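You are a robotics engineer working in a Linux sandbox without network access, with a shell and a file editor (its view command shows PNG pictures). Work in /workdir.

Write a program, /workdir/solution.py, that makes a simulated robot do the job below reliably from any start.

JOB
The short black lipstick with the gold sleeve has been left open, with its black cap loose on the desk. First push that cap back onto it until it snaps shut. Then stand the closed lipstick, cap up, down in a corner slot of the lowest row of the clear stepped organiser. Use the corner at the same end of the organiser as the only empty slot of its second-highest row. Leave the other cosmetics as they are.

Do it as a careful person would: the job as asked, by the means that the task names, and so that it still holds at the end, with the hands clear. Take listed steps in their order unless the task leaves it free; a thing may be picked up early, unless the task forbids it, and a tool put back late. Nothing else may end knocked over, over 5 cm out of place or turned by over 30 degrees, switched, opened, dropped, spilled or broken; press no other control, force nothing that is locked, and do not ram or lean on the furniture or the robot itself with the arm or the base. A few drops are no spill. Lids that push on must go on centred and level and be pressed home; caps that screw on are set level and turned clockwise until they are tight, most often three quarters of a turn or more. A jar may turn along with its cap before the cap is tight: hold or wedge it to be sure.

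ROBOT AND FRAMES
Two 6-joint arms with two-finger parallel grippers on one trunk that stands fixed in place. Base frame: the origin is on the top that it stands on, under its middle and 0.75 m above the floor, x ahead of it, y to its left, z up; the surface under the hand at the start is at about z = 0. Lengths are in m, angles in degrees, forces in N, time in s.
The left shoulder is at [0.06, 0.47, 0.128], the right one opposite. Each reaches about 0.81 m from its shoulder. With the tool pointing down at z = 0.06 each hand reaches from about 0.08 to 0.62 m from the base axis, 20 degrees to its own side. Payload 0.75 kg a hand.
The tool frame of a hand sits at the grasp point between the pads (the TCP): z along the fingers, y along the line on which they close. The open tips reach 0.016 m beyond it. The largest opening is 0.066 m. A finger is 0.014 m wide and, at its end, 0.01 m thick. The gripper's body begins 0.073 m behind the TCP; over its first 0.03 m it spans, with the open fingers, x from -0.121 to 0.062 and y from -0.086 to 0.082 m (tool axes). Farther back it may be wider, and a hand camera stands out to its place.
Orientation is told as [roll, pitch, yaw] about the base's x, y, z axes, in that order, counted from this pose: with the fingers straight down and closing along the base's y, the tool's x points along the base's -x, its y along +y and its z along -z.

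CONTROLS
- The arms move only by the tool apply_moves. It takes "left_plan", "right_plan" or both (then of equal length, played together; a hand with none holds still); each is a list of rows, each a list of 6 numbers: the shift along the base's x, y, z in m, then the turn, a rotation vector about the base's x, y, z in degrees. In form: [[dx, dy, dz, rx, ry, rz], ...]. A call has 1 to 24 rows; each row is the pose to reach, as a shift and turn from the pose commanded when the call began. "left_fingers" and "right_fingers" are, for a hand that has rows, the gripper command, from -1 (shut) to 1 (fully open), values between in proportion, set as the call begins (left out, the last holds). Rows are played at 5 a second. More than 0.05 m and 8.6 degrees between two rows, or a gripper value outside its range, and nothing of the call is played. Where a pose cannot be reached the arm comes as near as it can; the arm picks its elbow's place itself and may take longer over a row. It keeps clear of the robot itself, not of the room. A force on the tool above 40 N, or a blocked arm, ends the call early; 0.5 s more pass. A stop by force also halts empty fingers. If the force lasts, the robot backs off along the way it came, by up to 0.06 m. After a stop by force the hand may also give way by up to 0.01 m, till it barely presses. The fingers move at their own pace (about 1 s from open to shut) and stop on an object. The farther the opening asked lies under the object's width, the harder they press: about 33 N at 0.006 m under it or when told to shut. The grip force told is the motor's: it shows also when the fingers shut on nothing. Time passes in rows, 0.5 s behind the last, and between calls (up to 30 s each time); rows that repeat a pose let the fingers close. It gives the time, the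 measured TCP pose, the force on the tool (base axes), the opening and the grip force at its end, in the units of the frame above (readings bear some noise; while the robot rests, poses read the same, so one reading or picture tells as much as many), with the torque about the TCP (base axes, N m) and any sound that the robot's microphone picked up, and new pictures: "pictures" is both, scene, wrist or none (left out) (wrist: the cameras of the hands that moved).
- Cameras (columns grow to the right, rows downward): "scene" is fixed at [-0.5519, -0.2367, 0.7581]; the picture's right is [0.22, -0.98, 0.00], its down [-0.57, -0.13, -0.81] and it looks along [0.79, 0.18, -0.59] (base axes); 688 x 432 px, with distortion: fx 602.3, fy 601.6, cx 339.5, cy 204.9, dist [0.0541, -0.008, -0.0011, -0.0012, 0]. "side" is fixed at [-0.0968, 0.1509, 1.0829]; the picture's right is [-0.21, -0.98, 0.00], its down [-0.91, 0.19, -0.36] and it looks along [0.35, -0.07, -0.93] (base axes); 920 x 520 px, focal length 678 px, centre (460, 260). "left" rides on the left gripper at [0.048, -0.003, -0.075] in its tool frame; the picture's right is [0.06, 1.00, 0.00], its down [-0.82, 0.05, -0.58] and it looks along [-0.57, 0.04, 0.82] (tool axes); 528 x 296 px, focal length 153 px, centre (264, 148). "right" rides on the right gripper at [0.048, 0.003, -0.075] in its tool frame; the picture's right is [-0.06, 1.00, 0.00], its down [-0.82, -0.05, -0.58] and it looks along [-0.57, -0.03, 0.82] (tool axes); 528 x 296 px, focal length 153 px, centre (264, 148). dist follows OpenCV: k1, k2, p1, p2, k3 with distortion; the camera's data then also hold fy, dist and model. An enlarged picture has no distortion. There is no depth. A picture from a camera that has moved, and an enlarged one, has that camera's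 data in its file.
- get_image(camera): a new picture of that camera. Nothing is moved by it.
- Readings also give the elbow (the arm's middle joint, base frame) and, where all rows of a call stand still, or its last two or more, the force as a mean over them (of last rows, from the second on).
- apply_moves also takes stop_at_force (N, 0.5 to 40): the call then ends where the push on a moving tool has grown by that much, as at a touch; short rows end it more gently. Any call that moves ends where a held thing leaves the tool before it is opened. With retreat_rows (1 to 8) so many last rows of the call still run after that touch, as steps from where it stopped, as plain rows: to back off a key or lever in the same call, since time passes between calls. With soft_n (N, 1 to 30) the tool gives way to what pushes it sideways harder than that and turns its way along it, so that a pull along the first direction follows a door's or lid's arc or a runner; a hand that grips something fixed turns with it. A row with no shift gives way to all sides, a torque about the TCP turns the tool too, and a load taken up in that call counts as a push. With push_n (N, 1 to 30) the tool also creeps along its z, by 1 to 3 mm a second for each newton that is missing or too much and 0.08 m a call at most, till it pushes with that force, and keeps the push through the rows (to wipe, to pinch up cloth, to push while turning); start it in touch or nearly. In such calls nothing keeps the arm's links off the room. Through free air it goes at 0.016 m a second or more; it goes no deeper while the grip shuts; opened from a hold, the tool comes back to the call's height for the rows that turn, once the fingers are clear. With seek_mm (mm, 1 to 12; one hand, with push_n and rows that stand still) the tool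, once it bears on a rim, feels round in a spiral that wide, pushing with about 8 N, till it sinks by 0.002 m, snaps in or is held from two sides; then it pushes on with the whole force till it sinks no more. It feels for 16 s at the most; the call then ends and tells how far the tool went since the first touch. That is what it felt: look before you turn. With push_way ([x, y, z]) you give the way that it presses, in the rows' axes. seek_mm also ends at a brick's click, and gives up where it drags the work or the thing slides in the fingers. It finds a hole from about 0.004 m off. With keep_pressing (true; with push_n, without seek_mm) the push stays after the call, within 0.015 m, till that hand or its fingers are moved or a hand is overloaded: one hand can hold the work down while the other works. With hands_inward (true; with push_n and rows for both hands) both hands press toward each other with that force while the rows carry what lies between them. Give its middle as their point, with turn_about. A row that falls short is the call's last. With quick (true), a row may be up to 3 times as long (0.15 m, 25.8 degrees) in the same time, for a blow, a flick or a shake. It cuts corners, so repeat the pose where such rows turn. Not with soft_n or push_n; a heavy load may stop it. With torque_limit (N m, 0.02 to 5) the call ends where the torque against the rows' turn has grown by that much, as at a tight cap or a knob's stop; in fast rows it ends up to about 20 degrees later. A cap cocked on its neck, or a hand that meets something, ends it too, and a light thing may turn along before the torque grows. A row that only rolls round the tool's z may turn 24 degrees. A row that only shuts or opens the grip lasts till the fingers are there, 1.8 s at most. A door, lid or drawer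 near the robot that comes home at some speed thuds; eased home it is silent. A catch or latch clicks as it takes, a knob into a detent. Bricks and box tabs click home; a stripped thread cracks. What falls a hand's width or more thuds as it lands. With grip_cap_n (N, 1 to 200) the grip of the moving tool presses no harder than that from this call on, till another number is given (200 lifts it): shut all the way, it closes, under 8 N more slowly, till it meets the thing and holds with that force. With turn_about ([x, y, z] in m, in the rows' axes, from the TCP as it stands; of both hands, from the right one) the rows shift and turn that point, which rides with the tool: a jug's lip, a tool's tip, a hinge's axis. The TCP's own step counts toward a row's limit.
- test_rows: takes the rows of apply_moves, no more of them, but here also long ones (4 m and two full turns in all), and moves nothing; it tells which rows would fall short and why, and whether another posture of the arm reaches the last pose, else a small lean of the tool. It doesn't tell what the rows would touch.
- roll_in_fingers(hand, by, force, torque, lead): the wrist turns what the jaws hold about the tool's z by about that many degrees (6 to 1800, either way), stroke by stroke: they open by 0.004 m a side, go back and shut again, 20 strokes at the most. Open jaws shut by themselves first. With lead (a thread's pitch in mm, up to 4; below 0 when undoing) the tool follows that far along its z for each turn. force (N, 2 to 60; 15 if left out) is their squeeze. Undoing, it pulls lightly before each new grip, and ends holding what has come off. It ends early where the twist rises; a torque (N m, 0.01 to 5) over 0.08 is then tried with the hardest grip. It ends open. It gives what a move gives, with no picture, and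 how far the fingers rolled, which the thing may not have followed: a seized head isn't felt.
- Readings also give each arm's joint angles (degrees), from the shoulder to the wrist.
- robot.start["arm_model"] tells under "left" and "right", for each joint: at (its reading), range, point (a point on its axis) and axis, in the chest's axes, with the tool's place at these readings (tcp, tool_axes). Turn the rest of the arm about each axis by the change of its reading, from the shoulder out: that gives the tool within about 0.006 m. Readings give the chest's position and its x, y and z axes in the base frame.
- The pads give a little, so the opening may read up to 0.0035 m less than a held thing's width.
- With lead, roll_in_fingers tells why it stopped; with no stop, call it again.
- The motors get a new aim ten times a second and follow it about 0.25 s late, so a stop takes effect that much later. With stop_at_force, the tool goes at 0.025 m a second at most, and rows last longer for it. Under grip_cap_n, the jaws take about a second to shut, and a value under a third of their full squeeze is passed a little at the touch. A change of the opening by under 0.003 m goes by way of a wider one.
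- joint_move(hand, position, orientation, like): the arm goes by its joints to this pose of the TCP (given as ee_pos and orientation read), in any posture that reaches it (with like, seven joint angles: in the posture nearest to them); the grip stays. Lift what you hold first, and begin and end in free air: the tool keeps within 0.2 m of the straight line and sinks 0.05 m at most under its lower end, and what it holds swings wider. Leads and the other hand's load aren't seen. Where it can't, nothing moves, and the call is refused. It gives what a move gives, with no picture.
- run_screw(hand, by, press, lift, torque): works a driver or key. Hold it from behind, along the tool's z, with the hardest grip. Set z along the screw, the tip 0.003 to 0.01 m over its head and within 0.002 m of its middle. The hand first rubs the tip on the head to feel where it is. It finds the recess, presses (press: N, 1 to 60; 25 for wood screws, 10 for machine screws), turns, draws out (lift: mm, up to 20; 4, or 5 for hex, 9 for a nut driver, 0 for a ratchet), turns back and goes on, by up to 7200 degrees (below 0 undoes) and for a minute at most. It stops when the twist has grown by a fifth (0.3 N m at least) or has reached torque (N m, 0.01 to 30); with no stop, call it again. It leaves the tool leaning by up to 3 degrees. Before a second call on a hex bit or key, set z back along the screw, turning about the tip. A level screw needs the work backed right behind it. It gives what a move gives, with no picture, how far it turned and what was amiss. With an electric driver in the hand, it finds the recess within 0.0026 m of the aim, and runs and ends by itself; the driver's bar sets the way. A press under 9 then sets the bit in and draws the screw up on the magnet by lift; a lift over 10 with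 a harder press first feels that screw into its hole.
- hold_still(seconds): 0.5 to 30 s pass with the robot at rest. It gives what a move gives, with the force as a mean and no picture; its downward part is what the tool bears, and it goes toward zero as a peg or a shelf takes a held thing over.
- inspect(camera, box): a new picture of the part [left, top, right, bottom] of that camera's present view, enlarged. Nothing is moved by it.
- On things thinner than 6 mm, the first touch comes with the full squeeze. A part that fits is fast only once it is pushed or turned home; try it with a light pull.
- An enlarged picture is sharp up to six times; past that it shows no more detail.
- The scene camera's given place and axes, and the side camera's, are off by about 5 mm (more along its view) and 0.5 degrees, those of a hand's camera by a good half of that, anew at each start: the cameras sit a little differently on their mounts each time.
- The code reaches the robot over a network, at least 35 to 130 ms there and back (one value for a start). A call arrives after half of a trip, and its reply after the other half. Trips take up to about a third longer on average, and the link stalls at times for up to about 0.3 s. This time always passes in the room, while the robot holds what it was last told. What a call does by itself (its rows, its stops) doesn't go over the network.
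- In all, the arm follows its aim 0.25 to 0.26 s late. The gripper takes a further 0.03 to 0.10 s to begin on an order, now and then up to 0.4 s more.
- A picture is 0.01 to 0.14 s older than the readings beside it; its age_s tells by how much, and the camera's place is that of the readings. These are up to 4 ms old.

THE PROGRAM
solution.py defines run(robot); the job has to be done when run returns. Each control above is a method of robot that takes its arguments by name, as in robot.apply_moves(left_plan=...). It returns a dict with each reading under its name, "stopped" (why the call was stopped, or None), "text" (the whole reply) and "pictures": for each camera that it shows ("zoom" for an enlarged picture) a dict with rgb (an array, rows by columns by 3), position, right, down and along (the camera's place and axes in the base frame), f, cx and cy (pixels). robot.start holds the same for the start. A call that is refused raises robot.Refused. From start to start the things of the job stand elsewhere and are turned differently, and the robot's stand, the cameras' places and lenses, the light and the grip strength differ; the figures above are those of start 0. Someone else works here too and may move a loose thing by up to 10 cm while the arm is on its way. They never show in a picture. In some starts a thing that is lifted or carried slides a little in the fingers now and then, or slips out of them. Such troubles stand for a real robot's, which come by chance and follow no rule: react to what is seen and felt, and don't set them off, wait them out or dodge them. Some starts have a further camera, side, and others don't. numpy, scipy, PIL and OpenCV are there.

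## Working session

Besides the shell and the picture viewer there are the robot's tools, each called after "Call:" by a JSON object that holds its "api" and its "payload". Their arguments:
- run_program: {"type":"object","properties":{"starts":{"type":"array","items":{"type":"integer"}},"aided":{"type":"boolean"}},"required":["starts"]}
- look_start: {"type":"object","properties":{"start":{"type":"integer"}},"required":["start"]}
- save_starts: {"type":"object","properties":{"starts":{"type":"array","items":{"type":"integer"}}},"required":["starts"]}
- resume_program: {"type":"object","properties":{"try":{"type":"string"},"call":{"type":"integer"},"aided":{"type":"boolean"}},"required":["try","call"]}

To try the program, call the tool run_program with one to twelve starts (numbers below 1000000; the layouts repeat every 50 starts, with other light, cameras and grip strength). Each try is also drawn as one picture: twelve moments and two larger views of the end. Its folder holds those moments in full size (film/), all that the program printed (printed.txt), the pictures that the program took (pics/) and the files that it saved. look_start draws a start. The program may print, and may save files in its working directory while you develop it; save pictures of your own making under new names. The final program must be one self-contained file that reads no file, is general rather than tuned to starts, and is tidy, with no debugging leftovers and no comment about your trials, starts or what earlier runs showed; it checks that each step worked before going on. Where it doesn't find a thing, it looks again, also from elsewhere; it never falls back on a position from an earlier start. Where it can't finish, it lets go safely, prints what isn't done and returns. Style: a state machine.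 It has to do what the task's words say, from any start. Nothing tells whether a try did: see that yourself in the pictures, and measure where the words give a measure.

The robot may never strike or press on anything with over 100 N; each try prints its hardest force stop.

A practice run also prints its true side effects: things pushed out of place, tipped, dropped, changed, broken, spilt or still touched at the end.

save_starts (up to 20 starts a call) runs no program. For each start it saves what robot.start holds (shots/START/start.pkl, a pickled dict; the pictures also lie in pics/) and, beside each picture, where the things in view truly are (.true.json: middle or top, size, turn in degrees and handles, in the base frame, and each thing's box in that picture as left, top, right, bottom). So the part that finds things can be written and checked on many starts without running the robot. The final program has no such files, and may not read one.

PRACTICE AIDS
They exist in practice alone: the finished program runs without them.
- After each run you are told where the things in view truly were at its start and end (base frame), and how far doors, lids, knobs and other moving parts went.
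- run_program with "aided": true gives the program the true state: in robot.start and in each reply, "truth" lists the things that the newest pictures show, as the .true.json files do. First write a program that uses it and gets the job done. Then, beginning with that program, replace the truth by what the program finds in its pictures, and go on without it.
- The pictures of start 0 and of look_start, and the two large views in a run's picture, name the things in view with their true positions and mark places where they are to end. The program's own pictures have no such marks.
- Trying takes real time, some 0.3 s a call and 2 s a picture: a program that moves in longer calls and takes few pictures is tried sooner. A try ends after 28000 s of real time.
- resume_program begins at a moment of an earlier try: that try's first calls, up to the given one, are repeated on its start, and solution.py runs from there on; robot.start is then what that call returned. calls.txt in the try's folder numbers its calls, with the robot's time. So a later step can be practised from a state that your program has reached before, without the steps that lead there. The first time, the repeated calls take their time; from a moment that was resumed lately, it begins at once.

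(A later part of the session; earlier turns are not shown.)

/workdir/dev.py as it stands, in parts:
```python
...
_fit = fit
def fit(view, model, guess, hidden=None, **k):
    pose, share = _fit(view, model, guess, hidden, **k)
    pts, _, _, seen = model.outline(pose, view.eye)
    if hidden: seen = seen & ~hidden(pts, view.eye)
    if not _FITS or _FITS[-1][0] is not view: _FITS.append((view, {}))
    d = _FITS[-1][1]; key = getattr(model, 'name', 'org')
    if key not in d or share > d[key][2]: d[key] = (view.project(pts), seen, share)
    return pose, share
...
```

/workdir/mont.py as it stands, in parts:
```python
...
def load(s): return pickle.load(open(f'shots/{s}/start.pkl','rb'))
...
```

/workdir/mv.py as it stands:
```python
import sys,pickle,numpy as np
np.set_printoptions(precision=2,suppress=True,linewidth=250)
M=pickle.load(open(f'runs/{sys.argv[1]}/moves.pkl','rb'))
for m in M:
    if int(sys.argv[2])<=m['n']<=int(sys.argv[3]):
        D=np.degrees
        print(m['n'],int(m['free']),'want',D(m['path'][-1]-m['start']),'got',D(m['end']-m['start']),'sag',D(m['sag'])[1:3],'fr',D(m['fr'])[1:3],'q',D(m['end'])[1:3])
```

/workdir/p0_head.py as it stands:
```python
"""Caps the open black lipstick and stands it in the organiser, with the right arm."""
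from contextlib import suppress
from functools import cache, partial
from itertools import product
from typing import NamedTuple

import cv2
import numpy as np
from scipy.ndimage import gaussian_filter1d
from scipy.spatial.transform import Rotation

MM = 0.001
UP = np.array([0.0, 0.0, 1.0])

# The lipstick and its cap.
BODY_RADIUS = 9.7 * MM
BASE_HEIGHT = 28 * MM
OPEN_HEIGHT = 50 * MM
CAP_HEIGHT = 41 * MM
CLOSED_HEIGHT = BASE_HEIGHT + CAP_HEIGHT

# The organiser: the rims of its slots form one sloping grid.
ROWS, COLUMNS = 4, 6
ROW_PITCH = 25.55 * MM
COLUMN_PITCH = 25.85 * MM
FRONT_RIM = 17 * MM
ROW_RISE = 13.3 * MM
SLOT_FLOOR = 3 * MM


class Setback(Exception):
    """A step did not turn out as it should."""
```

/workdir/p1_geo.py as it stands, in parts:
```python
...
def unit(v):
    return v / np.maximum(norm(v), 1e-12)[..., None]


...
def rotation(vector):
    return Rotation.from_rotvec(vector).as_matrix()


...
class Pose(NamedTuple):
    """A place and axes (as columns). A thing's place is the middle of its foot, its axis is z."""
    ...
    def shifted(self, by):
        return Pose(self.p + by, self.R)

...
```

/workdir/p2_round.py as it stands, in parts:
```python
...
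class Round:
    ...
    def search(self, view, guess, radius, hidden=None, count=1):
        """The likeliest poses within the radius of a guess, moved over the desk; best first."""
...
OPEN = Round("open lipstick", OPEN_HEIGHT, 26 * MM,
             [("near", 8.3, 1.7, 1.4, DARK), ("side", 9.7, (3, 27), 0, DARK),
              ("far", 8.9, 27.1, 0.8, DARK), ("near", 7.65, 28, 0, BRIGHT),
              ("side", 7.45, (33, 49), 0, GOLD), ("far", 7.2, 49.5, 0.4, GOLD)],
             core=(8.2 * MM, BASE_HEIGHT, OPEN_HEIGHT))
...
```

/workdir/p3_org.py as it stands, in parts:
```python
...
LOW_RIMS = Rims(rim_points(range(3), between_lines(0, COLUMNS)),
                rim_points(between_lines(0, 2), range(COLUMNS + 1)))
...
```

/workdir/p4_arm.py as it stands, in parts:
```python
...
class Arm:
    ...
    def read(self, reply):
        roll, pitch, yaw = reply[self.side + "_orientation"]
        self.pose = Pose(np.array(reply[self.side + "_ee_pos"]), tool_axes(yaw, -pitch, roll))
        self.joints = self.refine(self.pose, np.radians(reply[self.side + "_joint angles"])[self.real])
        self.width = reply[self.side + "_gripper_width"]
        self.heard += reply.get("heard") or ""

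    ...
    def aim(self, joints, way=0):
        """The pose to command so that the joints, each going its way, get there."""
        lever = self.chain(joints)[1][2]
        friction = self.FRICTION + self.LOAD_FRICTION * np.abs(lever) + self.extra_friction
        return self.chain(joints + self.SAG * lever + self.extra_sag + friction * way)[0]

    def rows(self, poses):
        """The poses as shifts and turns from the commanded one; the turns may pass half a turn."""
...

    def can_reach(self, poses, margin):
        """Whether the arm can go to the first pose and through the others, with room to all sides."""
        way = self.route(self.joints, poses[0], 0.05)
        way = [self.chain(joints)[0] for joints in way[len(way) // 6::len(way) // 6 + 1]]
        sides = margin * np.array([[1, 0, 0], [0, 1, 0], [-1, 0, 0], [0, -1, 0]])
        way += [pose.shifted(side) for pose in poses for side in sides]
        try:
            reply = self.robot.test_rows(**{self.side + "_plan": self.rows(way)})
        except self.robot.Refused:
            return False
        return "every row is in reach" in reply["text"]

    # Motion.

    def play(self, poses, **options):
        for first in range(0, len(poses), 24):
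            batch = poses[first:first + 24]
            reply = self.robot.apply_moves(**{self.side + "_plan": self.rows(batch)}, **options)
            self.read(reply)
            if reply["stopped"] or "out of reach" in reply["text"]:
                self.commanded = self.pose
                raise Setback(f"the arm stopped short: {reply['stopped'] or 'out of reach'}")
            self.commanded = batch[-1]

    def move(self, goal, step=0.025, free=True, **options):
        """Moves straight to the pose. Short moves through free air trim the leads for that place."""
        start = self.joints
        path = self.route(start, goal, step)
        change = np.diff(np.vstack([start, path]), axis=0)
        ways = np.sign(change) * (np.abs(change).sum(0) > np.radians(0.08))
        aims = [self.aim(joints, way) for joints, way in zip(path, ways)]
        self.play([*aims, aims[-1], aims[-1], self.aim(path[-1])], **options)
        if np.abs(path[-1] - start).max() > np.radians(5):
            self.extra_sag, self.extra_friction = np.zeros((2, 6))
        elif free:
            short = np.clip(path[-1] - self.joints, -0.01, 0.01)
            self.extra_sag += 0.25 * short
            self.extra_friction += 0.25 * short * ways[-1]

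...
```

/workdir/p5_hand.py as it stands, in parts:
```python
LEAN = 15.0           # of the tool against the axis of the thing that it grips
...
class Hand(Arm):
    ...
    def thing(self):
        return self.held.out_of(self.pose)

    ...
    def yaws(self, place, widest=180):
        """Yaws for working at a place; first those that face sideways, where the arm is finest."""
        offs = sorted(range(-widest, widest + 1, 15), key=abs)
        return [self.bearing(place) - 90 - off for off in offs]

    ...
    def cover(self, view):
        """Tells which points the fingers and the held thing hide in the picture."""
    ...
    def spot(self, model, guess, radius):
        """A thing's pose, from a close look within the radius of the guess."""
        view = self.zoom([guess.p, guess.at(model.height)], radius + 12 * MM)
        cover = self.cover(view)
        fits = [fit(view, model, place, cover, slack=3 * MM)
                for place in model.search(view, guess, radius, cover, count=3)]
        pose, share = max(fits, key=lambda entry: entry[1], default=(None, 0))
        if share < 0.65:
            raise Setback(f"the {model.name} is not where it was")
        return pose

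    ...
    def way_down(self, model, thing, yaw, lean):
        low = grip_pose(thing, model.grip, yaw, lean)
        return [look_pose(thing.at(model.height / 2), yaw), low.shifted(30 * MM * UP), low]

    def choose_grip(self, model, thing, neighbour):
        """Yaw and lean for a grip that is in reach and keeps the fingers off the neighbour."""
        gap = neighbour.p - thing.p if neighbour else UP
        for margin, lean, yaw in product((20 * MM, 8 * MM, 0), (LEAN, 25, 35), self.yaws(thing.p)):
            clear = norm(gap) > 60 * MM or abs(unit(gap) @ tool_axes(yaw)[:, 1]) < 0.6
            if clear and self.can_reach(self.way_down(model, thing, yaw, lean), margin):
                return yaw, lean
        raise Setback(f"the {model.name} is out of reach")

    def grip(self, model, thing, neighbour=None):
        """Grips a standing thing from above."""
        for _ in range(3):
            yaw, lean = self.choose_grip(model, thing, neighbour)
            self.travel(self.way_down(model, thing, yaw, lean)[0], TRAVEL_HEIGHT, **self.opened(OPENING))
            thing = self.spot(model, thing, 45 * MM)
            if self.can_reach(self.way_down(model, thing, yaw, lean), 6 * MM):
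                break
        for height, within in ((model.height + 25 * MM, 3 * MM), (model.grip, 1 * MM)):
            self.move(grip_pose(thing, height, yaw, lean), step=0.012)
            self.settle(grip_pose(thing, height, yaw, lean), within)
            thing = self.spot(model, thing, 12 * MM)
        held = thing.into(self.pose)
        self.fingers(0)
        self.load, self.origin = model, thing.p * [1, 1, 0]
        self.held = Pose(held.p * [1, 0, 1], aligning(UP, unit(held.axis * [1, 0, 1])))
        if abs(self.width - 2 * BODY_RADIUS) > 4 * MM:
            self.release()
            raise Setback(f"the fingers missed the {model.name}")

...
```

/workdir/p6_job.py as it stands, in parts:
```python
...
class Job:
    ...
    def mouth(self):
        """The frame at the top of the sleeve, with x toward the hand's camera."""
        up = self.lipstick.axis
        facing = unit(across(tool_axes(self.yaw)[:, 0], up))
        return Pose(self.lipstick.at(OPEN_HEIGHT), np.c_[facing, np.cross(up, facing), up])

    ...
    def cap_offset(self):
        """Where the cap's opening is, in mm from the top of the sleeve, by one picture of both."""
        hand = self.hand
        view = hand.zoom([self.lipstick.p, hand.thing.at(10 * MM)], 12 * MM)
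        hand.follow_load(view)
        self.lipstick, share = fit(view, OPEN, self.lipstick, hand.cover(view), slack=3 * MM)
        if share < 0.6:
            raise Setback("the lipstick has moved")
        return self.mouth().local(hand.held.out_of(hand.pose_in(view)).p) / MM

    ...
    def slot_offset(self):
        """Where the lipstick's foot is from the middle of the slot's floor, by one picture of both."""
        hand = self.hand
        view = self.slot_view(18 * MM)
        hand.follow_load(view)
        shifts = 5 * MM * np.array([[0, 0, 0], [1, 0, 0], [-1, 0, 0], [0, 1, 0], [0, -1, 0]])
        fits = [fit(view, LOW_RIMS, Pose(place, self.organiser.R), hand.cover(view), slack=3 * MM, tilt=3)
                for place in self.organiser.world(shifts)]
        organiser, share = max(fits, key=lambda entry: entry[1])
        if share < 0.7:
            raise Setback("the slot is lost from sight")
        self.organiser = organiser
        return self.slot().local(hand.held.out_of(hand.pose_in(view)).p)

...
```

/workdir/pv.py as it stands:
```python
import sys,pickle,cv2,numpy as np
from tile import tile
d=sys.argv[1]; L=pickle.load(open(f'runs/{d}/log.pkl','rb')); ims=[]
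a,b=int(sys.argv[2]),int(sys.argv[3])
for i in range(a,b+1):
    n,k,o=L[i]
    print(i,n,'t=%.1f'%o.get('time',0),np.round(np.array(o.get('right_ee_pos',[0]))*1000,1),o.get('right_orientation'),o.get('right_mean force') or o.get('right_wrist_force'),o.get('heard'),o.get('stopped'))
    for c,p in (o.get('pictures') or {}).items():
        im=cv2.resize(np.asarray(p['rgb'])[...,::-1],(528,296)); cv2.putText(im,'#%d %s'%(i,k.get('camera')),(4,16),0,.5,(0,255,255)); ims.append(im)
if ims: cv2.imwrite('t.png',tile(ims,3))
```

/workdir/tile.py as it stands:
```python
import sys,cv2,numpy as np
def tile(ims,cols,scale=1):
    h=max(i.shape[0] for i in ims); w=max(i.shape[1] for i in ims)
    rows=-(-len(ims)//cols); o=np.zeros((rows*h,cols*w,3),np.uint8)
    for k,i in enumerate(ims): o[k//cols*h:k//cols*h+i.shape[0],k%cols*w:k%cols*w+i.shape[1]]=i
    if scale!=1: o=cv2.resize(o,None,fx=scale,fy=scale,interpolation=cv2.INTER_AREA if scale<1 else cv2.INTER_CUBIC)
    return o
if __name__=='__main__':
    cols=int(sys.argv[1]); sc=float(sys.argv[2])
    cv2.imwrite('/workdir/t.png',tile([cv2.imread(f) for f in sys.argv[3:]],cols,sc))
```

```bash
cd /workdir; head -14 runs/027_start153/notes.txt | cut -c1-170; python3 - <<'E'
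import pickle,numpy as np
L=pickle.load(open('runs/027_start153/log.pkl','rb'))
for i in range(5,33):
    n,k,o=L[i]
    if n in('inspect','get_image'): continue
    t=o['text']
    print(i,n,np.round(o.get('right_ee_pos',[0]),3),o.get('right_orientation'),o.get('right_joint angles'),'|',t[:330] if n=='test_rows' else [l for l in t.split('\n') if 'reach' in l])
print(L[0][2]['arm_model']['right'])
E
grep -B14 "SETBACK in hook" runs/027_start124/notes.txt | cut -c1-170
```

```text
#1 t=1 make_way -> choose_slot 
#4 t=11 choose_slot -> take_stock col 0 slot P[ 303.2 -160.6    4.1] ax[ 2.2 -2. ] org=0.96
#6 t=11 find -> open lipstick P[  76.8 -103.8    0. ] ax[0. 0.] open=1.00
#8 t=11 capping_yaw -> 12.4 
#8 t=11 take_stock -> take_cap 
#10 t=11 find -> cap P[ 78.1 -43.9   0. ] ax[0. 0.] cap=1.00
#19 t=11 choose_grip -> 117.6 15.0 
#22 t=26 spot -> P[ 74.4 -35.    1.4] ax[-2.3 -1.7] cap=0.94
#25 t=29 spot -> P[ 70.5 -38.    2.7] ax[-1.2 -2.6] cap=0.82
#30 t=37 SETBACK in grip : the arm stopped short: out of reach | cap=0.82
#31 t=38 SETBACK in recover : the arm stopped short: out of reach | cap=0.82
#32 t=39 SETBACK in recover : the arm stopped short: out of reach | cap=0.82
#33 t=40 SETBACK in recover : the arm stopped short: out of reach | cap=0.82
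#34 t=40 SETBACK in recover : the arm stopped short: out of reach | cap=0.82
7 test_rows [0] None None | right hand would fall short: row 10, 11, 14, 15 (row 10: the arm would meet the robot's body; short by 0.012 m and 0.0 degrees; another posture of the arm reaches the last pose)
8 test_rows [0] None None | every row is in reach
11 test_rows [0] None None | right hand would fall short: row 11, 12, 15, 16, 17 (row 11: the arm would meet the robot's body; short by 0.014 m and 0.0 degrees; no clear posture reaches the last pose from here; it does with the tool turned by [-3.0, 14.0, 3.0] degrees about the base axes)
12 test_rows [0] None None | right hand would fall short: row 7, 8, 11, 12, 15, 16 (row 7: the arm would meet the robot's body; short by 0.018 m and 0.0 degrees; another posture of the arm reaches the last pose)
13 test_rows [0] None None | right hand would fall short: row 10, 11, 14, 15 (row 10: the arm would meet the robot's body; short by 0.012 m and 0.0 degrees; another posture of the arm reaches the last pose)
14 test_rows [0] None None | right hand would fall short: row 5, 7, 8, 9, 10, 11, 12, 13, 14, 15, 16, 17 (row 5: the arm would meet the robot's body; short by 0.005 m and 2.0 degrees; another posture of the arm reaches the last pose)
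15 test_rows [0] None None | right hand would fall short: row 10, 11, 14, 15 (row 10: the arm would meet the robot's body; short by 0.012 m and 0.0 degrees; another posture of the arm reaches the last pose)
16 test_rows [0] None None | right hand would fall short: row 6, 7, 8, 9, 10, 11, 12, 13, 14, 15, 16, 17 (row 6: joint 6 at its end (1 is at the shoulder); short by 0.008 m and 3.0 degrees; no clear posture reaches the last pose from here; it does with the tool turned by [1.0, 14.0, -4.0] degrees about the base axes)
17 test_rows [0] None None | right hand would fall short: row 11, 12, 15, 16 (row 11: the arm would meet the robot's body; short by 0.01 m and 0.0 degrees; another posture of the arm reaches the last pose)
18 test_rows [0] None None | right hand would fall short: row 11, 12, 15, 16, 17 (row 11: the arm would meet the robot's body; short by 0.018 m and 0.0 degrees; no clear posture reaches the last pose from here; it does with the tool turned by [4.0, 14.0, -4.0] degrees about the base axes)
19 test_rows [0] None None | every row is in reach
20 apply_moves [ 0.118 -0.065  0.144] [4.8, -19.8, 97.3] [76.3, 1.2, 0.0, 107.3, 14.0, 55.4, -28.2] | []
21 apply_moves [ 0.084 -0.055  0.13 ] [0.1, -24.9, 117.3] [79.5, 1.8, 0.0, 110.6, 20.0, 49.3, -48.5] | []
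23 test_rows [0] None None | every row is in reach
24 apply_moves [ 0.072 -0.035  0.068] [-3.1, -15.4, 118.4] [85.8, 12.5, 0.0, 107.1, 7.8, 46.0, -36.9] | []
26 apply_moves [ 0.071 -0.04   0.036] [-2.3, -16.7, 118.2] [85.3, 14.7, 0.0, 111.1, 11.2, 39.4, -40.4] | []
27 apply_moves [ 0.071 -0.039  0.037] [-2.4, -16.8, 118.2] [85.4, 14.7, 0.0, 111.0, 11.0, 39.3, -40.1] | []
28 apply_moves [ 0.071 -0.04   0.037] [-2.2, -16.7, 118.5] [85.2, 14.7, 0.0, 111.0, 11.3, 39.6, -40.9] | []
29 apply_moves [ 0.069 -0.04   0.034] [-2.0, -16.4, 118.6] [85.4, 15.1, 0.0, 110.9, 11.3, 39.7, -40.8] | []
30 apply_moves [ 0.069 -0.038  0.036] [-2.3, -16.8, 118.8] [85.4, 15.1, 0.0, 110.7, 11.3, 39.4, -40.8] | ["right hand out of reach, approached as far as the arm can: row 1 (row 1: the arm would meet the robot's body; short by 0.009 m and 1.0 degrees)"]
31 apply_moves [ 0.069 -0.038  0.036] [-2.3, -16.8, 118.8] [85.4, 15.1, 0.0, 110.6, 11.3, 39.5, -40.8] | ["right hand out of reach, approached as far as the arm can: row 1 (row 1: the arm would meet the robot's body; short by 0.023 m and 3.0 degrees)"]
32 apply_moves [ 0.069 -0.038  0.036] [-2.3, -16.8, 118.8] [85.4, 15.1, 0.0, 110.6, 11.3, 39.5, -40.8] | ["right hand out of reach, approached as far as the arm can: row 1 (row 1: the arm would meet the robot's body; short by 0.023 m and 3.0 degrees)"]
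{'at': [26.61, -16.07, 0.0, 93.04, -0.04, 103.33, 26.55], 'range': [[-175.0, 175.0], [-104.0, 70.0], [0.0, 0.0], [2.0, 178.0], [-175.0, 175.0], [-105.0, 126.0], [-175.0, 175.0]], 'point': [[0.06, -0.47, -0.048], [0.06, -0.47, 0.0], [0.06, -0.47, 0.0], [0.0369, -0.4816, 0.3048], [0.2111, -0.3943, 0.3499], [0.2982, -0.3506, 0.3724], [0.2978, -0.351, 0.2677]], 'axis': [[0.0, 0.0, 1.0], [-0.4479, 0.8941, 0.0], [0.0, 0.0, 0.0], [-0.4479, 0.8941, 0.0], [0.8711, 0.4364, 0.2254], [-0.4478, 0.8941, -0.0007], [-0.0044, -0.0029, -1.0]], 'slides': [False, False, False, False, False, False, False], 'tcp': [0.2974, -0.3512, 0.1727], 'tool_axes': [[-1.0, -0.0002, 0.0036], [-0.0002, 1.0, -0.0029], [-0.0036, -0.0029, -1.0]]}
#31 t=35 measure_load -> None held P[ 7.1 -3.6 31.9] ax[-13.9  -0. ] w=18.7 cap=0.92
#31 t=35 take_cap -> take_stock 
#33 t=35 find -> open lipstick P[  94.6 -307.1    0. ] ax[0. 0.] open=0.98
#34 t=35 capping_yaw -> -12.0 
#34 t=35 take_stock -> bring_cap 
#36 t=40 measure_load -> None held P[ 7.1 -3.5 31.9] ax[-14.   -0.1] w=18.8 cap=0.92
#37 t=40 spot -> P[  87.7 -335.7   -4.6] ax[1.9 1.2] open=1.00
#39 t=43 spot -> P[  86.3 -331.    -4.7] ax[2.7 1. ] open=0.83
#41 t=46 spot -> P[  94.3 -336.5   -3.3] ax[1.  1.1] open=0.99
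#41 t=46 bring_cap -> hook drift [-8.   5.5 -1.4]
#43 t=48 cap_offset -> [5.4 1.5 4.4] lip P[  95.7 -336.3   -2.9] ax[0.7 1. ] capTilt [19.5 -0.4] cap=0.94 open=0.96
#45 t=50 cap_offset -> [3.3 0.9 0.9] lip P[  95.5 -335.8   -2.3] ax[0.7 0.9] capTilt [20.4 -2.1] cap=0.98 open=0.96
#47 t=52 cap_offset -> [ 3.9 -0.1  0.9] lip P[  95.1 -336.    -2.4] ax[0.6 1. ] capTilt [20.4 -2.2] cap=0.96 open=0.97
#49 t=54 cap_offset -> [-2.   0.2  0.7] lip P[  96.4 -336.    -2.7] ax[1.3 0.8] capTilt [20.9 -3.4] cap=0.96 open=0.73
#49 t=54 SETBACK in hook : the cap's lip passed over the sleeve | cap=0.96 open=0.73
```

View /workdir/runs/027_start153/film.png

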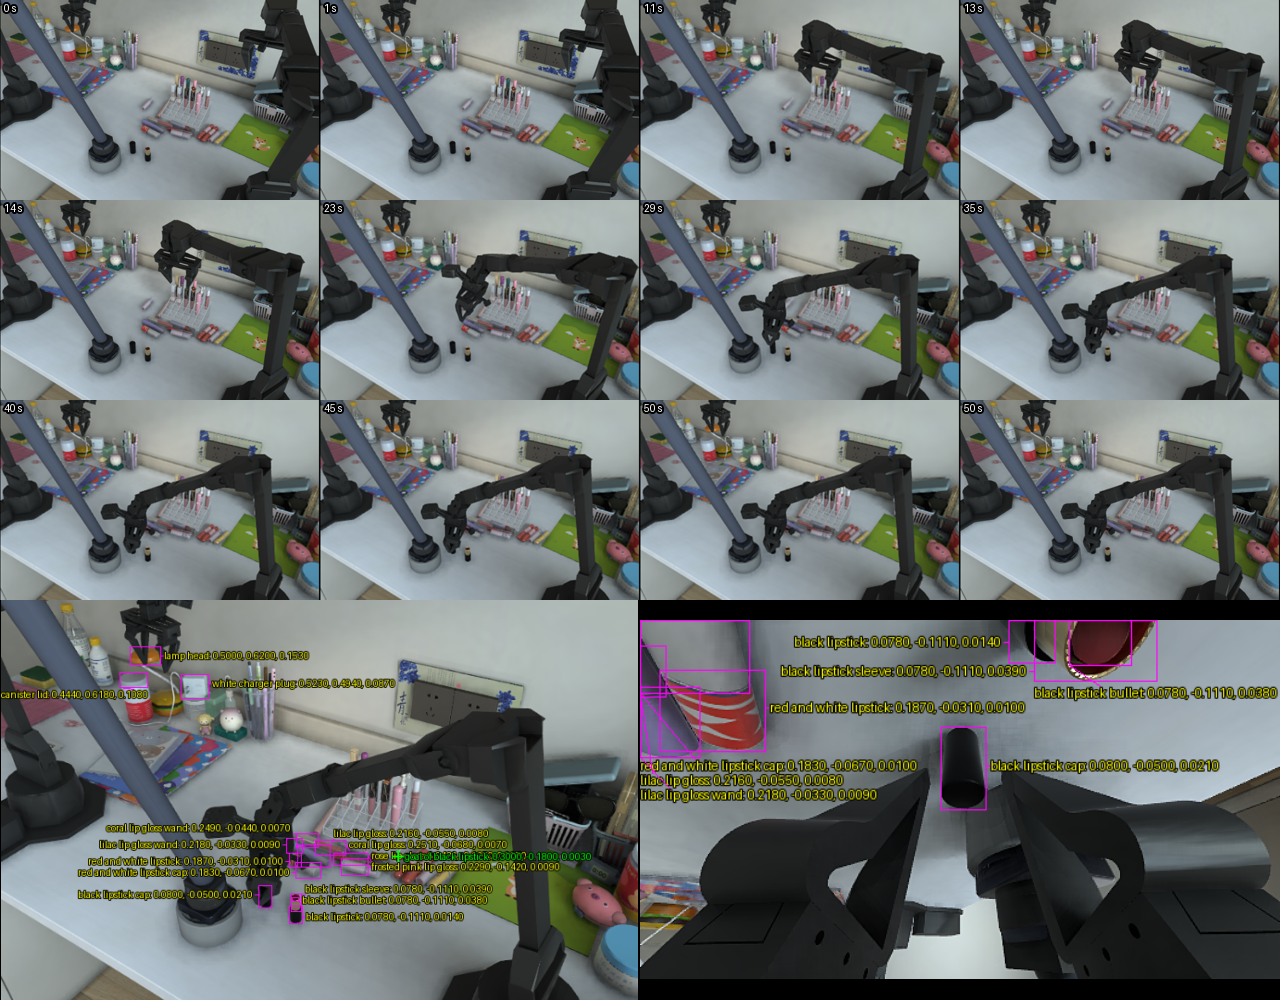

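```bash
cd /workdir; python3 pv.py 027_start124 44 53; sed -n '/SETBACK in hook/,$p' runs/027_start124/notes.txt | head -16 | cut -c1-170; python3 mv.py 027_start124 40 50
```

```text
44 apply_moves t=50.3 [  82.3 -327.5   77.9] [-3.3, -34.6, -12.0] [3.1, -5.2, -1.6] None None
45 inspect t=0.0 [0] None None None None
46 apply_moves t=51.9 [  81.7 -326.4   78. ] [-3.3, -34.6, -12.1] [0.6, -1.4, 2.6] None None
47 inspect t=0.0 [0] None None None None
48 apply_moves t=53.8 [  89.2 -327.5   77.4] [-3.6, -34.7, -14.8] [1.6, -2.5, -0.5] None None
49 inspect t=0.0 [0] None None None None
50 apply_moves t=57.3 [  89.3 -327.2  126.9] [-3.9, -35.0, -14.6] [-0.5, 2.4, -1.6] None None
51 joint_move t=58.1 [  89.3 -327.2  126.9] [-3.8, -35.0, -14.6] [-0.8, 1.0, -1.1] None None
52 joint_move t=58.8 [  89.3 -327.2  126.9] [-3.8, -35.0, -14.6] [0.6, 1.1, -1.5] None None
53 inspect t=0.0 [0] None None None None
#49 t=54 SETBACK in hook : the cap's lip passed over the sleeve | cap=0.96 open=0.73
#53 t=59 SETBACK in measure_load : the closed lipstick cannot be made out in the fingers | clos=0.78
#54 t=59 measure_load -> None held P[ 7.1 -3.5 31.8] ax[-13.6  -0.1] w=18.5 cap=0.92
#54 t=59 recover -> take_stock 
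#60 t=59 find -> open lipstick P[  94.1 -309.1    0. ] ax[0. 0.] open=0.94
#61 t=59 capping_yaw -> -12.0 
#61 t=59 take_stock -> bring_cap 
#63 t=65 measure_load -> None held P[ 7.1 -3.5 31.8] ax[-13.8  -0.1] w=18.6 cap=0.94
#64 t=65 spot -> P[  87.8 -335.8   -4.4] ax[1.9 1.2] open=0.99
#66 t=68 spot -> P[  86.1 -331.4   -5.1] ax[2.7 1. ] open=0.86
#68 t=71 spot -> P[  94.1 -336.5   -3.4] ax[1.  1.1] open=0.96
#68 t=71 bring_cap -> hook drift [-8.   5.1 -1.8]
#70 t=73 cap_offset -> [6.3 0.8 4.4] lip P[  95.4 -336.1   -3. ] ax[0.7 1. ] capTilt [19.4 -0.4] cap=0.96 open=0.96
#72 t=75 cap_offset -> [ 3.6 -0.   0.2] lip P[  95.4 -335.9   -2.4] ax[0.6 0.9] capTilt [20.4 -2.4] cap=0.96 open=0.98
#74 t=77 cap_offset -> [ 0.9 -0.  -0.6] lip P[  95.  -335.4   -1.3] ax[ 5.3 -1.1] capTilt [24.7 -4.4] cap=0.94 open=0.98
#74 t=77 hook -> slide_on 
40 1 want [ 22.04  13.1   -2.72 -11.54   7.68  27.43] got [ 22.1   13.29  -2.77 -11.59   7.47  27.44] sag [-0.35 -0.23] fr [0.49 0.42] q [-21.1  145.16]
42 1 want [ 0.84  0.81  2.42 -1.23 -1.58  2.47] got [ 1.04  0.76  2.55 -1.21 -1.49  2.94] sag [-0.32 -0.21] fr [0.47 0.42] q [-20.34 147.71]
44 1 want [-1.08  2.29 -0.75 -0.   -0.    0.  ] got [-1.06  2.47 -0.58 -0.   -0.1   0.03] sag [-0.32 -0.23] fr [0.49 0.39] q [-17.87 147.13]
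46 1 want [-0.01  0.46 -0.27 -0.   -0.    0.  ] got [-0.02  0.27 -0.26  0.04  0.01  0.06] sag [-0.36 -0.27] fr [0.44 0.43] q [-17.59 146.87]
48 0 want [-2.68  0.08 -0.05 -0.   -0.    0.  ] got [-3.04  0.3  -0.05 -0.02 -0.07 -0.16] sag [-0.32 -0.27] fr [0.49 0.43] q [-17.29 146.82]
50 0 want [-0.   -6.96 -5.87  0.63 11.67 -5.37] got [ 0.02 -6.55 -5.92  0.55 11.71 -5.35] sag [-0.32 -0.32] fr [0.49 0.43] q [-23.84 140.89]
```

View /workdir/t.png

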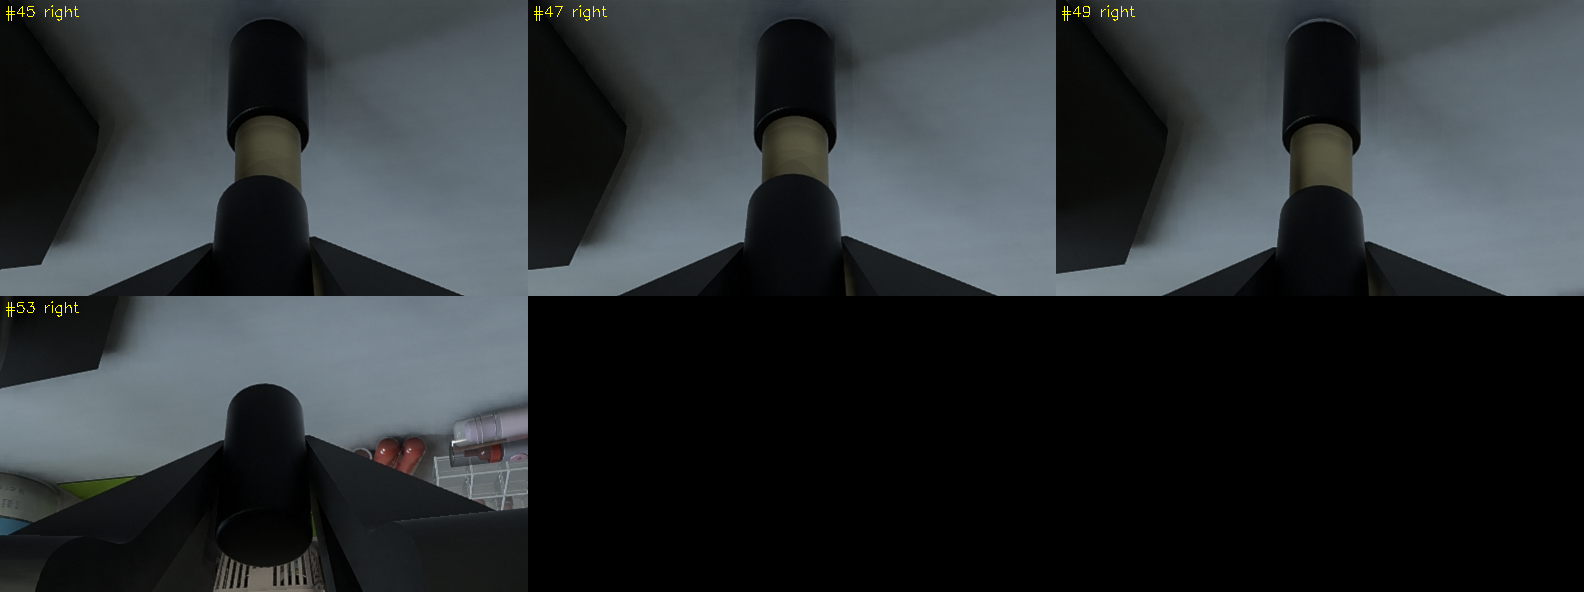

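```bash
cd /workdir; python3 - <<'E'
def sub(f,a,b):
    s=open(f).read(); assert s.count(a)==1,(f,a,s.count(a)); open(f,'w').write(s.replace(a,b))
f='p1_geo.py'
open(f,'a').write('''

def best_fit(view, model, guesses, hidden=None, slack=3 * MM, **options):
    """The best of the fits from several guesses."""
    fits = [fit(view, model, guess, hidden, slack, **options) for guess in guesses]
    return max(fits, key=lambda entry: entry[1], default=(None, 0))
''')
sub('p0_head.py',"UP = np.array([0.0, 0.0, 1.0])\n","UP = np.array([0.0, 0.0, 1.0])\nSIDES = np.array([[1, 0, 0], [0, 1, 0], [-1, 0, 0], [0, -1, 0]])\n")
f='p4_arm.py'
sub(f,'''    def can_reach(self, poses, margin):''','''    def allows(self, rows):
        try:
            reply = self.robot.test_rows(**{self.side + "_plan": rows})
        except self.robot.Refused:
            return False
        return "every row is in reach" in reply["text"]

    def can_reach(self, poses, margin):''')
s=open(f).read(); a=s.index("        sides = margin * np.array"); b=s.index("    # Motion.")
s=s[:a]+'''        way += [pose.shifted(margin * side) for pose in poses for side in SIDES]
        return self.allows(self.rows(way))

'''+s[b:]
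a=s.index("    def play(self"); b=s.index("    def move(self")
s=s[:a]+'''    def apply(self, rows, **options):
        reply = self.robot.apply_moves(**{self.side + "_plan": rows}, **options)
        self.read(reply)
        return reply["stopped"] or "out of reach" in reply["text"] and "out of reach"

    def play(self, poses, **options):
        for first in range(0, len(poses), 24):
            batch = poses[first:first + 24]
            trouble = self.apply(self.rows(batch), **options)
            if trouble:
                self.make_room()
                self.commanded = self.aim(self.joints)
                raise Setback(f"the arm stopped short: {trouble}")
            self.commanded = batch[-1]

    def make_room(self):
        """Where the arm is at the edge of its reach, steps a little away from that edge."""
        free = [side for side in SIDES if self.allows([[*(12 * MM * side).tolist(), 0, 0, 0]])]
        if np.any(np.sum(free, 0)):
            self.apply([[*(7 * MM * unit(np.sum(free, 0))).tolist(), 0, 0, 0]] * 2)

'''+s[b:]
open(f,'w').write(s)
f='p5_hand.py'
sub(f,'''        fits = [fit(view, model, place, cover, slack=3 * MM)
                for place in model.search(view, guess, radius, cover, count=3)]
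        pose, share = max(fits, key=lambda entry: entry[1], default=(None, 0))
''','''        pose, share = best_fit(view, model, model.search(view, guess, radius, cover, count=3), cover)
''')
sub(f,"product((20 * MM, 8 * MM, 0), (LEAN, 25, 35), self.yaws(thing.p))","product((25, 18, 10, 0), (LEAN, 25, 35), self.yaws(thing.p))")
sub(f,"self.way_down(model, thing, yaw, lean), margin):","self.way_down(model, thing, yaw, lean), margin * MM):")
sub(f,"self.way_down(model, thing, yaw, lean), 6 * MM):","self.way_down(model, thing, yaw, lean), 13 * MM):")
f='p6_job.py'
sub(f,'''        self.lipstick, share = fit(view, OPEN, self.lipstick, hand.cover(view), slack=3 * MM)
''','''        (foot, axes), sideways = self.lipstick, self.mouth().R[:, 1]
        leaning = [Pose(foot, rotation(np.radians(by) * sideways) @ axes) for by in (0, -4, 4)]
        self.lipstick, share = best_fit(view, OPEN, leaning, hand.cover(view))
''')
s=open(f).read(); a=s.index("        shifts = 5 * MM * np.array"); b=s.index("        if share < 0.7:\n            raise Setback(\"the slot is lost")
s=s[:a]+'''        near = [self.organiser.shifted(self.organiser.R @ side * 5 * MM) for side in (0 * UP, *SIDES)]
        organiser, share = best_fit(view, LOW_RIMS, near, hand.cover(view), tilt=3)
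'''+s[b:]
open(f,'w').write(s)
sub('dev.py',"def fit(view, model, guess, hidden=None, **k):\n    pose, share = _fit(view, model, guess, hidden, **k)","def fit(view, model, guess, hidden=None, *a, **k):\n    pose, share = _fit(view, model, guess, hidden, *a, **k)")
E
./mk.sh dev.py; python3 -c "import solution"; cat x_map.py
```

```text
import re
def run(robot):
    hand = Hand(robot, 'right'); hand.reset_command()
    waist = hand.joint_points[0] * [1, 1, 0]
    out = open('map.txt', 'w')
    def limit(poses):
        way = hand.route(hand.joints, poses[0], 0.05)
        way = [hand.chain(j)[0] for j in way[len(way) // 6::len(way) // 6 + 1]]
        try: t = robot.test_rows(right_plan=hand.rows(way + poses))['text']
        except robot.Refused as e: return None, 'R'
        if 'every row' in t: return len(poses) - 1, ' '
        n = int(re.search(r'row (\d+)', t).group(1)) - 1 - len(way)
        return (n - 1 if n > 0 else None), ('j' if 'joint' in t else 'b')
    offs = range(-165, 166, 30)
    print('offs      ' + ' '.join('%4d' % o for o in offs), file=out)
    radii = np.arange(250, 95, -10)
    for z in (.024, .06):
        for lean in (-25, 0, 15, 25, 35, 45):
            line = 'base z%2d l%3d' % (z * 1000, lean)
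            for off in offs:
                n, why = limit([Pose(waist + [0, r * MM, z], tool_axes(90 + off, lean)) for r in radii])
                line += ' %4s' % (('--' if n is None else str(radii[n])) + why)
            print(line, file=out)
    radii = np.arange(200, 45, -10)
    for ang in (-30, -60, -90):
        d = rotation(np.radians(ang) * UP)[:, 0]
        for z, lean in ((.03, 15), (.07, 35)):
            line = 'post a%d l%3d' % (ang, lean)
            for off in offs:
                n, why = limit([Pose(d * r * MM + z * UP, tool_axes(88 + off, lean)) for r in radii])
                line += ' %4s' % (('--' if n is None else str(radii[n])) + why)
            print(line, file=out)
    out.close()
```

Call:
{"api": "run_program", "payload": {"starts": [153,124,103,203]}}

```text
start 153: the program ran to its end; ended at 156 s after 240 calls; force stops 0; side effects: none; picture: runs/028_start153/film.png
truly, at the start (base frame, m): black lipstick middle [0.078, -0.111, 0.014], turned 53.0 degrees; front row sixth slot top [0.3, -0.18, 0.003], turned -89.0 degrees; canister lid middle [0.444, 0.618, 0.108], turned -30.0 degrees; white charger plug middle [0.523, 0.494, 0.087], turned -131.0 degrees; lamp head middle [0.5, 0.62, 0.153], turned to -0.1 degrees (shut -15.0, open 50.0); white charger cord middle [0.448, 0.566, 0.039]; clear green box lid middle [0.542, 0.434, 0.073], turned to -0.0 degrees (shut 0.0, open 115.0); clear jar lid middle [0.534, 0.497, 0.055], turned -90.0 degrees; yellow lamb figure middle [0.476, 0.424, 0.026], turned -55.0 degrees; mint pen cap middle [0.516, 0.321, 0.13], turned -59.0 degrees; plastic sticker wallet middle [0.303, 0.474, 0.014], turned -72.0 degrees; short black pen cap middle [0.531, 0.325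, 0.123], turned -58.0 degrees; red and white canister middle [0.444, 0.618, 0.056], turned -30.0 degrees; round hamster figure middle [0.496, 0.354, 0.048], turned -62.0 degrees; green-capped pen cap middle [0.502, 0.292, 0.123], turned -59.0 degrees; colourful sticker magazine middle [0.301, 0.415, 0.006], turned -87.0 degrees
truly, at the end (base frame, m): black lipstick middle [0.3, -0.18, 0.017], turned 18.0 degrees; front row sixth slot top [0.3, -0.18, 0.003], turned -89.0 degrees; canister lid middle [0.444, 0.618, 0.108], turned -30.0 degrees; white charger plug middle [0.523, 0.494, 0.087], turned -131.0 degrees; lamp head middle [0.5, 0.62, 0.153], turned to -0.1 degrees (shut -15.0, open 50.0); white charger cord middle [0.448, 0.566, 0.039]; clear green box lid middle [0.542, 0.434, 0.073], turned to -0.0 degrees (shut 0.0, open 115.0); clear jar lid middle [0.534, 0.497, 0.055], turned -90.0 degrees; yellow lamb figure middle [0.476, 0.424, 0.026], turned -55.0 degrees; mint pen cap middle [0.516, 0.321, 0.13], turned -59.0 degrees; plastic sticker wallet middle [0.303, 0.474, 0.014], turned -72.0 degrees; short black pen cap middle [0.531, 0.325, 0.123], turned -58.0 degrees; red and white canister middle [0.444, 0.618, 0.056], turned -30.0 degrees; round hamster figure middle [0.496, 0.354, 0.048], turned -62.0 degrees; green-capped pen cap middle [0.502, 0.292, 0.123], turned -59.0 degrees; colourful sticker magazine middle [0.301, 0.415, 0.006], turned -87.0 degrees
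truly, parts that move: lamp head turns from -15 (shut) to 50 (open) degrees: -0.1 at the start, -0.1 to -0.1 on the way, -0.1 at the end; clear green box lid turns from 0 (shut) to 115 (open) degrees: -0 at the start, -0 to -0 on the way, -0 at the end; black lipstick sleeve turns from 0 (shut) to 300 (open) degrees: -0 at the start, -0 to 1 on the way, 1 at the end; black lipstick bullet slides from 0 (shut) to 14 (open) mm: -0 at the start, -0 to -0 on the way, 0 at the end
Done: the lipstick is capped and stands in the corner slot.

start 124: the program ran to its end; ended at 117 s after 99 calls; force stops 0; side effects: none; picture: runs/028_start124/film.png
truly, at the start (base frame, m): black lipstick middle [0.088, -0.313, 0.014], turned 71.0 degrees; front row sixth slot top [0.35, -0.23, 0.003], turned -89.0 degrees; canister lid middle [0.494, 0.568, 0.108], turned -30.0 degrees; lamp head middle [0.55, 0.57, 0.153], turned to -0.1 degrees (shut -15.0, open 50.0); white charger cord middle [0.498, 0.516, 0.039]; plastic sticker wallet middle [0.353, 0.424, 0.014], turned -72.0 degrees; red and white canister middle [0.494, 0.568, 0.056], turned -30.0 degrees; white charger plug middle [0.573, 0.444, 0.087], turned -131.0 degrees; yellow lip gloss middle [0.328, -0.328, 0.011], turned -102.0 degrees; purple exercise book middle [0.33, 0.392, 0.01], turned -85.0 degrees; lamp neck middle [0.575, 0.589, 0.101], turned to -0.0 degrees (shut -25.0, open 40.0); pale pink flowered lip gloss middle [0.335, -0.306, 0.009], turned -101.0 degrees; colourful sticker magazine middle [0.351, 0.365, 0.006], turned -87.0 degrees; clear jar lid middle [0.584, 0.447, 0.055], turned -90.0 degrees; deep coral capsule lip gloss middle [0.315, -0.283, 0.008], turned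 -101.0 degrees; yellow lip gloss wand middle [0.349, -0.332, 0.011], turned -102.0 degrees
truly, at the end (base frame, m): black lipstick middle [0.35, -0.228, 0.017], turned 60.0 degrees; front row sixth slot top [0.35, -0.23, 0.003], turned -89.0 degrees; canister lid middle [0.494, 0.568, 0.108], turned -30.0 degrees; lamp head middle [0.55, 0.57, 0.153], turned to -0.1 degrees (shut -15.0, open 50.0); white charger cord middle [0.498, 0.516, 0.039]; plastic sticker wallet middle [0.353, 0.424, 0.014], turned -72.0 degrees; red and white canister middle [0.494, 0.568, 0.056], turned -30.0 degrees; white charger plug middle [0.573, 0.444, 0.087], turned -131.0 degrees; purple exercise book middle [0.33, 0.392, 0.01], turned -85.0 degrees; lamp neck middle [0.575, 0.589, 0.101], turned to -0.0 degrees (shut -25.0, open 40.0); colourful sticker magazine middle [0.351, 0.365, 0.006], turned -87.0 degrees; yellow lip gloss middle [0.328, -0.328, 0.011], turned -102.0 degrees; clear jar lid middle [0.584, 0.447, 0.055], turned -90.0 degrees; lower puzzle magazine middle [0.343, 0.369, 0.002], turned -87.0 degrees; yellow lip gloss wand middle [0.349, -0.332, 0.011], turned -102.0 degrees; brick-red lip gloss wand middle [0.428, -0.23, 0.095], turned -90.0 degrees
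truly, parts that move: lamp head turns from -15 (shut) to 50 (open) degrees: -0.1 at the start, -0.1 to -0.1 on the way, -0.1 at the end; lamp neck turns from -25 (shut) to 40 (open) degrees: -0 at the start, -0 to -0 on the way, -0 at the end; black lipstick sleeve turns from 0 (shut) to 300 (open) degrees: -0 at the start, -0 to 2.1 on the way, 2.1 at the end; black lipstick bullet slides from 0 (shut) to 14 (open) mm: -0 at the start, -0 to 0.1 on the way, 0.1 at the end
Done: the lipstick is capped and stands in the corner slot.

start 103: the program ran to its end; ended at 197 s after 207 calls; force stops 0; side effects: none; picture: runs/028_start103/film.png
truly, at the start (base frame, m): black lipstick middle [0.078, -0.111, 0.014], turned 53.0 degrees; front row sixth slot top [0.3, -0.18, 0.003], turned -89.0 degrees; square dusty pink lip gloss wand middle [0.351, -0.051, 0.079], turned -90.0 degrees; beige square lip gloss wand middle [0.377, -0.05, 0.103], turned -90.0 degrees; plum lip gloss wand middle [0.377, -0.072, 0.103], turned -90.0 degrees; square mauve-pink lip gloss wand middle [0.351, -0.076, 0.078], turned -90.0 degrees; dark teal lip gloss wand middle [0.377, -0.097, 0.103], turned -90.0 degrees; black-capped rosewood lip gloss wand middle [0.351, -0.105, 0.078], turned -90.0 degrees; beige square lip gloss middle [0.377, -0.05, 0.074], turned -90.0 degrees; square dusty pink lip gloss middle [0.351, -0.051, 0.054], turned -90.0 degrees; sweet tub lid middle [0.401, -0.58, 0.109], turned -128.0 degrees; pink rosette lip gloss wand middle [0.377, -0.124, 0.102], turned -90.0 degrees; plum lip gloss middle [0.377, -0.072, 0.075], turned -90.0 degrees; black-capped terracotta lip gloss wand middle [0.352, -0.131, 0.078], turned -90.0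 degrees; square mauve-pink lip gloss middle [0.351, -0.076, 0.054], turned -90.0 degrees; dark teal lip gloss middle [0.377, -0.097, 0.075], turned -90.0 degrees
truly, at the end (base frame, m): black lipstick middle [0.302, -0.177, 0.017], turned 25.0 degrees; front row sixth slot top [0.302, -0.18, 0.003], turned -89.0 degrees; sweet tub lid middle [0.401, -0.58, 0.109], turned -128.0 degrees; black sunglasses middle [0.498, -0.431, 0.094], turned -98.0 degrees; powder compact lid middle [0.35, -0.516, 0.025], turned to 0.1 degrees (shut 0.0, open 100.0); powder compact catch middle [0.328, -0.496, 0.01], slid to -0.0 (shut 0.0, open 0.002); cream jar lid middle [0.248, -0.573, 0.05], turned -115.0 degrees; small wire sunglasses middle [0.478, -0.381, 0.065], turned -90.0 degrees; plastic sticker wallet middle [0.303, 0.475, 0.014], turned -72.0 degrees; purple exercise book middle [0.28, 0.442, 0.01], turned -85.0 degrees; green mouse mat middle [0.362, -0.413, 0.001], turned -93.0 degrees; colourful sticker magazine middle [0.301, 0.415, 0.006], turned -87.0 degrees; lower puzzle magazine middle [0.293, 0.419, 0.002], turned -87.0 degrees; pink piglet powder compact middle [0.35, -0.516, 0.008], turned -132.0 degrees; mint pen cap middle [0.516, 0.321, 0.13], turned -59.0 degrees; green-capped pen cap middle [0.502, 0.292, 0.123], turned -59.0 degrees
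truly, parts that move: powder compact lid turns from 0 (shut) to 100 (open) degrees: 0.1 at the start, 0.1 to 0.1 on the way, 0.1 at the end; powder compact catch slides from 0 (shut) to 2 (open) mm: -0 at the start, -0 to -0 on the way, -0 at the end; grey-blue basket left handle turns from 0 (shut) to 104 (open) degrees: -0 at the start, -0 to -0 on the way, -0 at the end; timer start button slides from 0 (shut) to 1 (open) mm: -0 at the start, -0 to -0 on the way, -0 at the end; pale pink basket right handle turns from 0 (shut) to 104 (open) degrees: -0 at the start, -0 to -0 on the way, -0 at the end; black lipstick sleeve turns from 0 (shut) to 300 (open) degrees: -0 at the start, -0 to 1.9 on the way, 1.9 at the end; black lipstick bullet slides from 0 (shut) to 14 (open) mm: -0 at the start, -0 to -0 on the way, -0 at the end
Done: the lipstick is capped and stands in the corner slot.

start 203: the program ran to its end; ended at 123 s after 94 calls; force stops 0; side effects: none; picture: runs/028_start203/film.png
truly, at the start (base frame, m): black lipstick middle [0.078, -0.111, 0.014], turned 53.0 degrees; front row sixth slot top [0.3, -0.18, 0.003], turned -89.0 degrees; canister lid middle [0.444, 0.618, 0.108], turned -30.0 degrees; lamp head middle [0.5, 0.62, 0.153], turned to -0.1 degrees (shut -15.0, open 50.0); white charger plug middle [0.523, 0.494, 0.087], turned -131.0 degrees; mint pen cap middle [0.516, 0.321, 0.13], turned -59.0 degrees; brick-red lip gloss wand middle [0.378, -0.18, 0.095], turned -90.0 degrees; clear green box lid middle [0.542, 0.434, 0.073], turned to -0.0 degrees (shut 0.0, open 115.0); white charger cord middle [0.448, 0.566, 0.039]; clear jar lid middle [0.534, 0.497, 0.055], turned -90.0 degrees; short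 black pen cap middle [0.531, 0.325, 0.123], turned -58.0 degrees; yellow lamb figure middle [0.476, 0.424, 0.026], turned -55.0 degrees; green-capped pen cap middle [0.502, 0.292, 0.123], turned -59.0 degrees; yellow lip gloss wand middle [0.299, -0.282, 0.011], turned -102.0 degrees; small wire sunglasses middle [0.478, -0.381, 0.065], turned -90.0 degrees; plastic sticker wallet middle [0.303, 0.474, 0.014], turned -72.0 degrees
truly, at the end (base frame, m): black lipstick middle [0.301, -0.179, 0.017], turned 27.0 degrees; front row sixth slot top [0.3, -0.18, 0.003], turned -89.0 degrees; canister lid middle [0.444, 0.618, 0.108], turned -30.0 degrees; lamp head middle [0.5, 0.62, 0.153], turned to -0.1 degrees (shut -15.0, open 50.0); white charger plug middle [0.523, 0.494, 0.087], turned -131.0 degrees; mint pen cap middle [0.516, 0.321, 0.13], turned -59.0 degrees; clear green box lid middle [0.542, 0.434, 0.073], turned to -0.0 degrees (shut 0.0, open 115.0); white charger cord middle [0.448, 0.566, 0.039]; clear jar lid middle [0.534, 0.497, 0.055], turned -90.0 degrees; short black pen cap middle [0.531, 0.325, 0.123], turned -58.0 degrees; yellow lamb figure middle [0.476, 0.424, 0.026], turned -55.0 degrees; sweet tub lid middle [0.401, -0.58, 0.109], turned -128.0 degrees; green-capped pen cap middle [0.502, 0.292, 0.123], turned -59.0 degrees; plastic sticker wallet middle [0.303, 0.474, 0.014], turned -72.0 degrees; red and white canister middle [0.444, 0.618, 0.056], turned -30.0 degrees; round hamster figure middle [0.496, 0.354, 0.048], turned -62.0 degrees
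truly, parts that move: lamp head turns from -15 (shut) to 50 (open) degrees: -0.1 at the start, -0.1 to -0.1 on the way, -0.1 at the end; clear green box lid turns from 0 (shut) to 115 (open) degrees: -0 at the start, -0 to -0 on the way, -0 at the end; black lipstick sleeve turns from 0 (shut) to 300 (open) degrees: -0 at the start, -0 to 1.1 on the way, 1.1 at the end; black lipstick bullet slides from 0 (shut) to 14 (open) mm: -0 at the start, -0 to -0 on the way, 0 at the end
Done: the lipstick is capped and stands in the corner slot.
```

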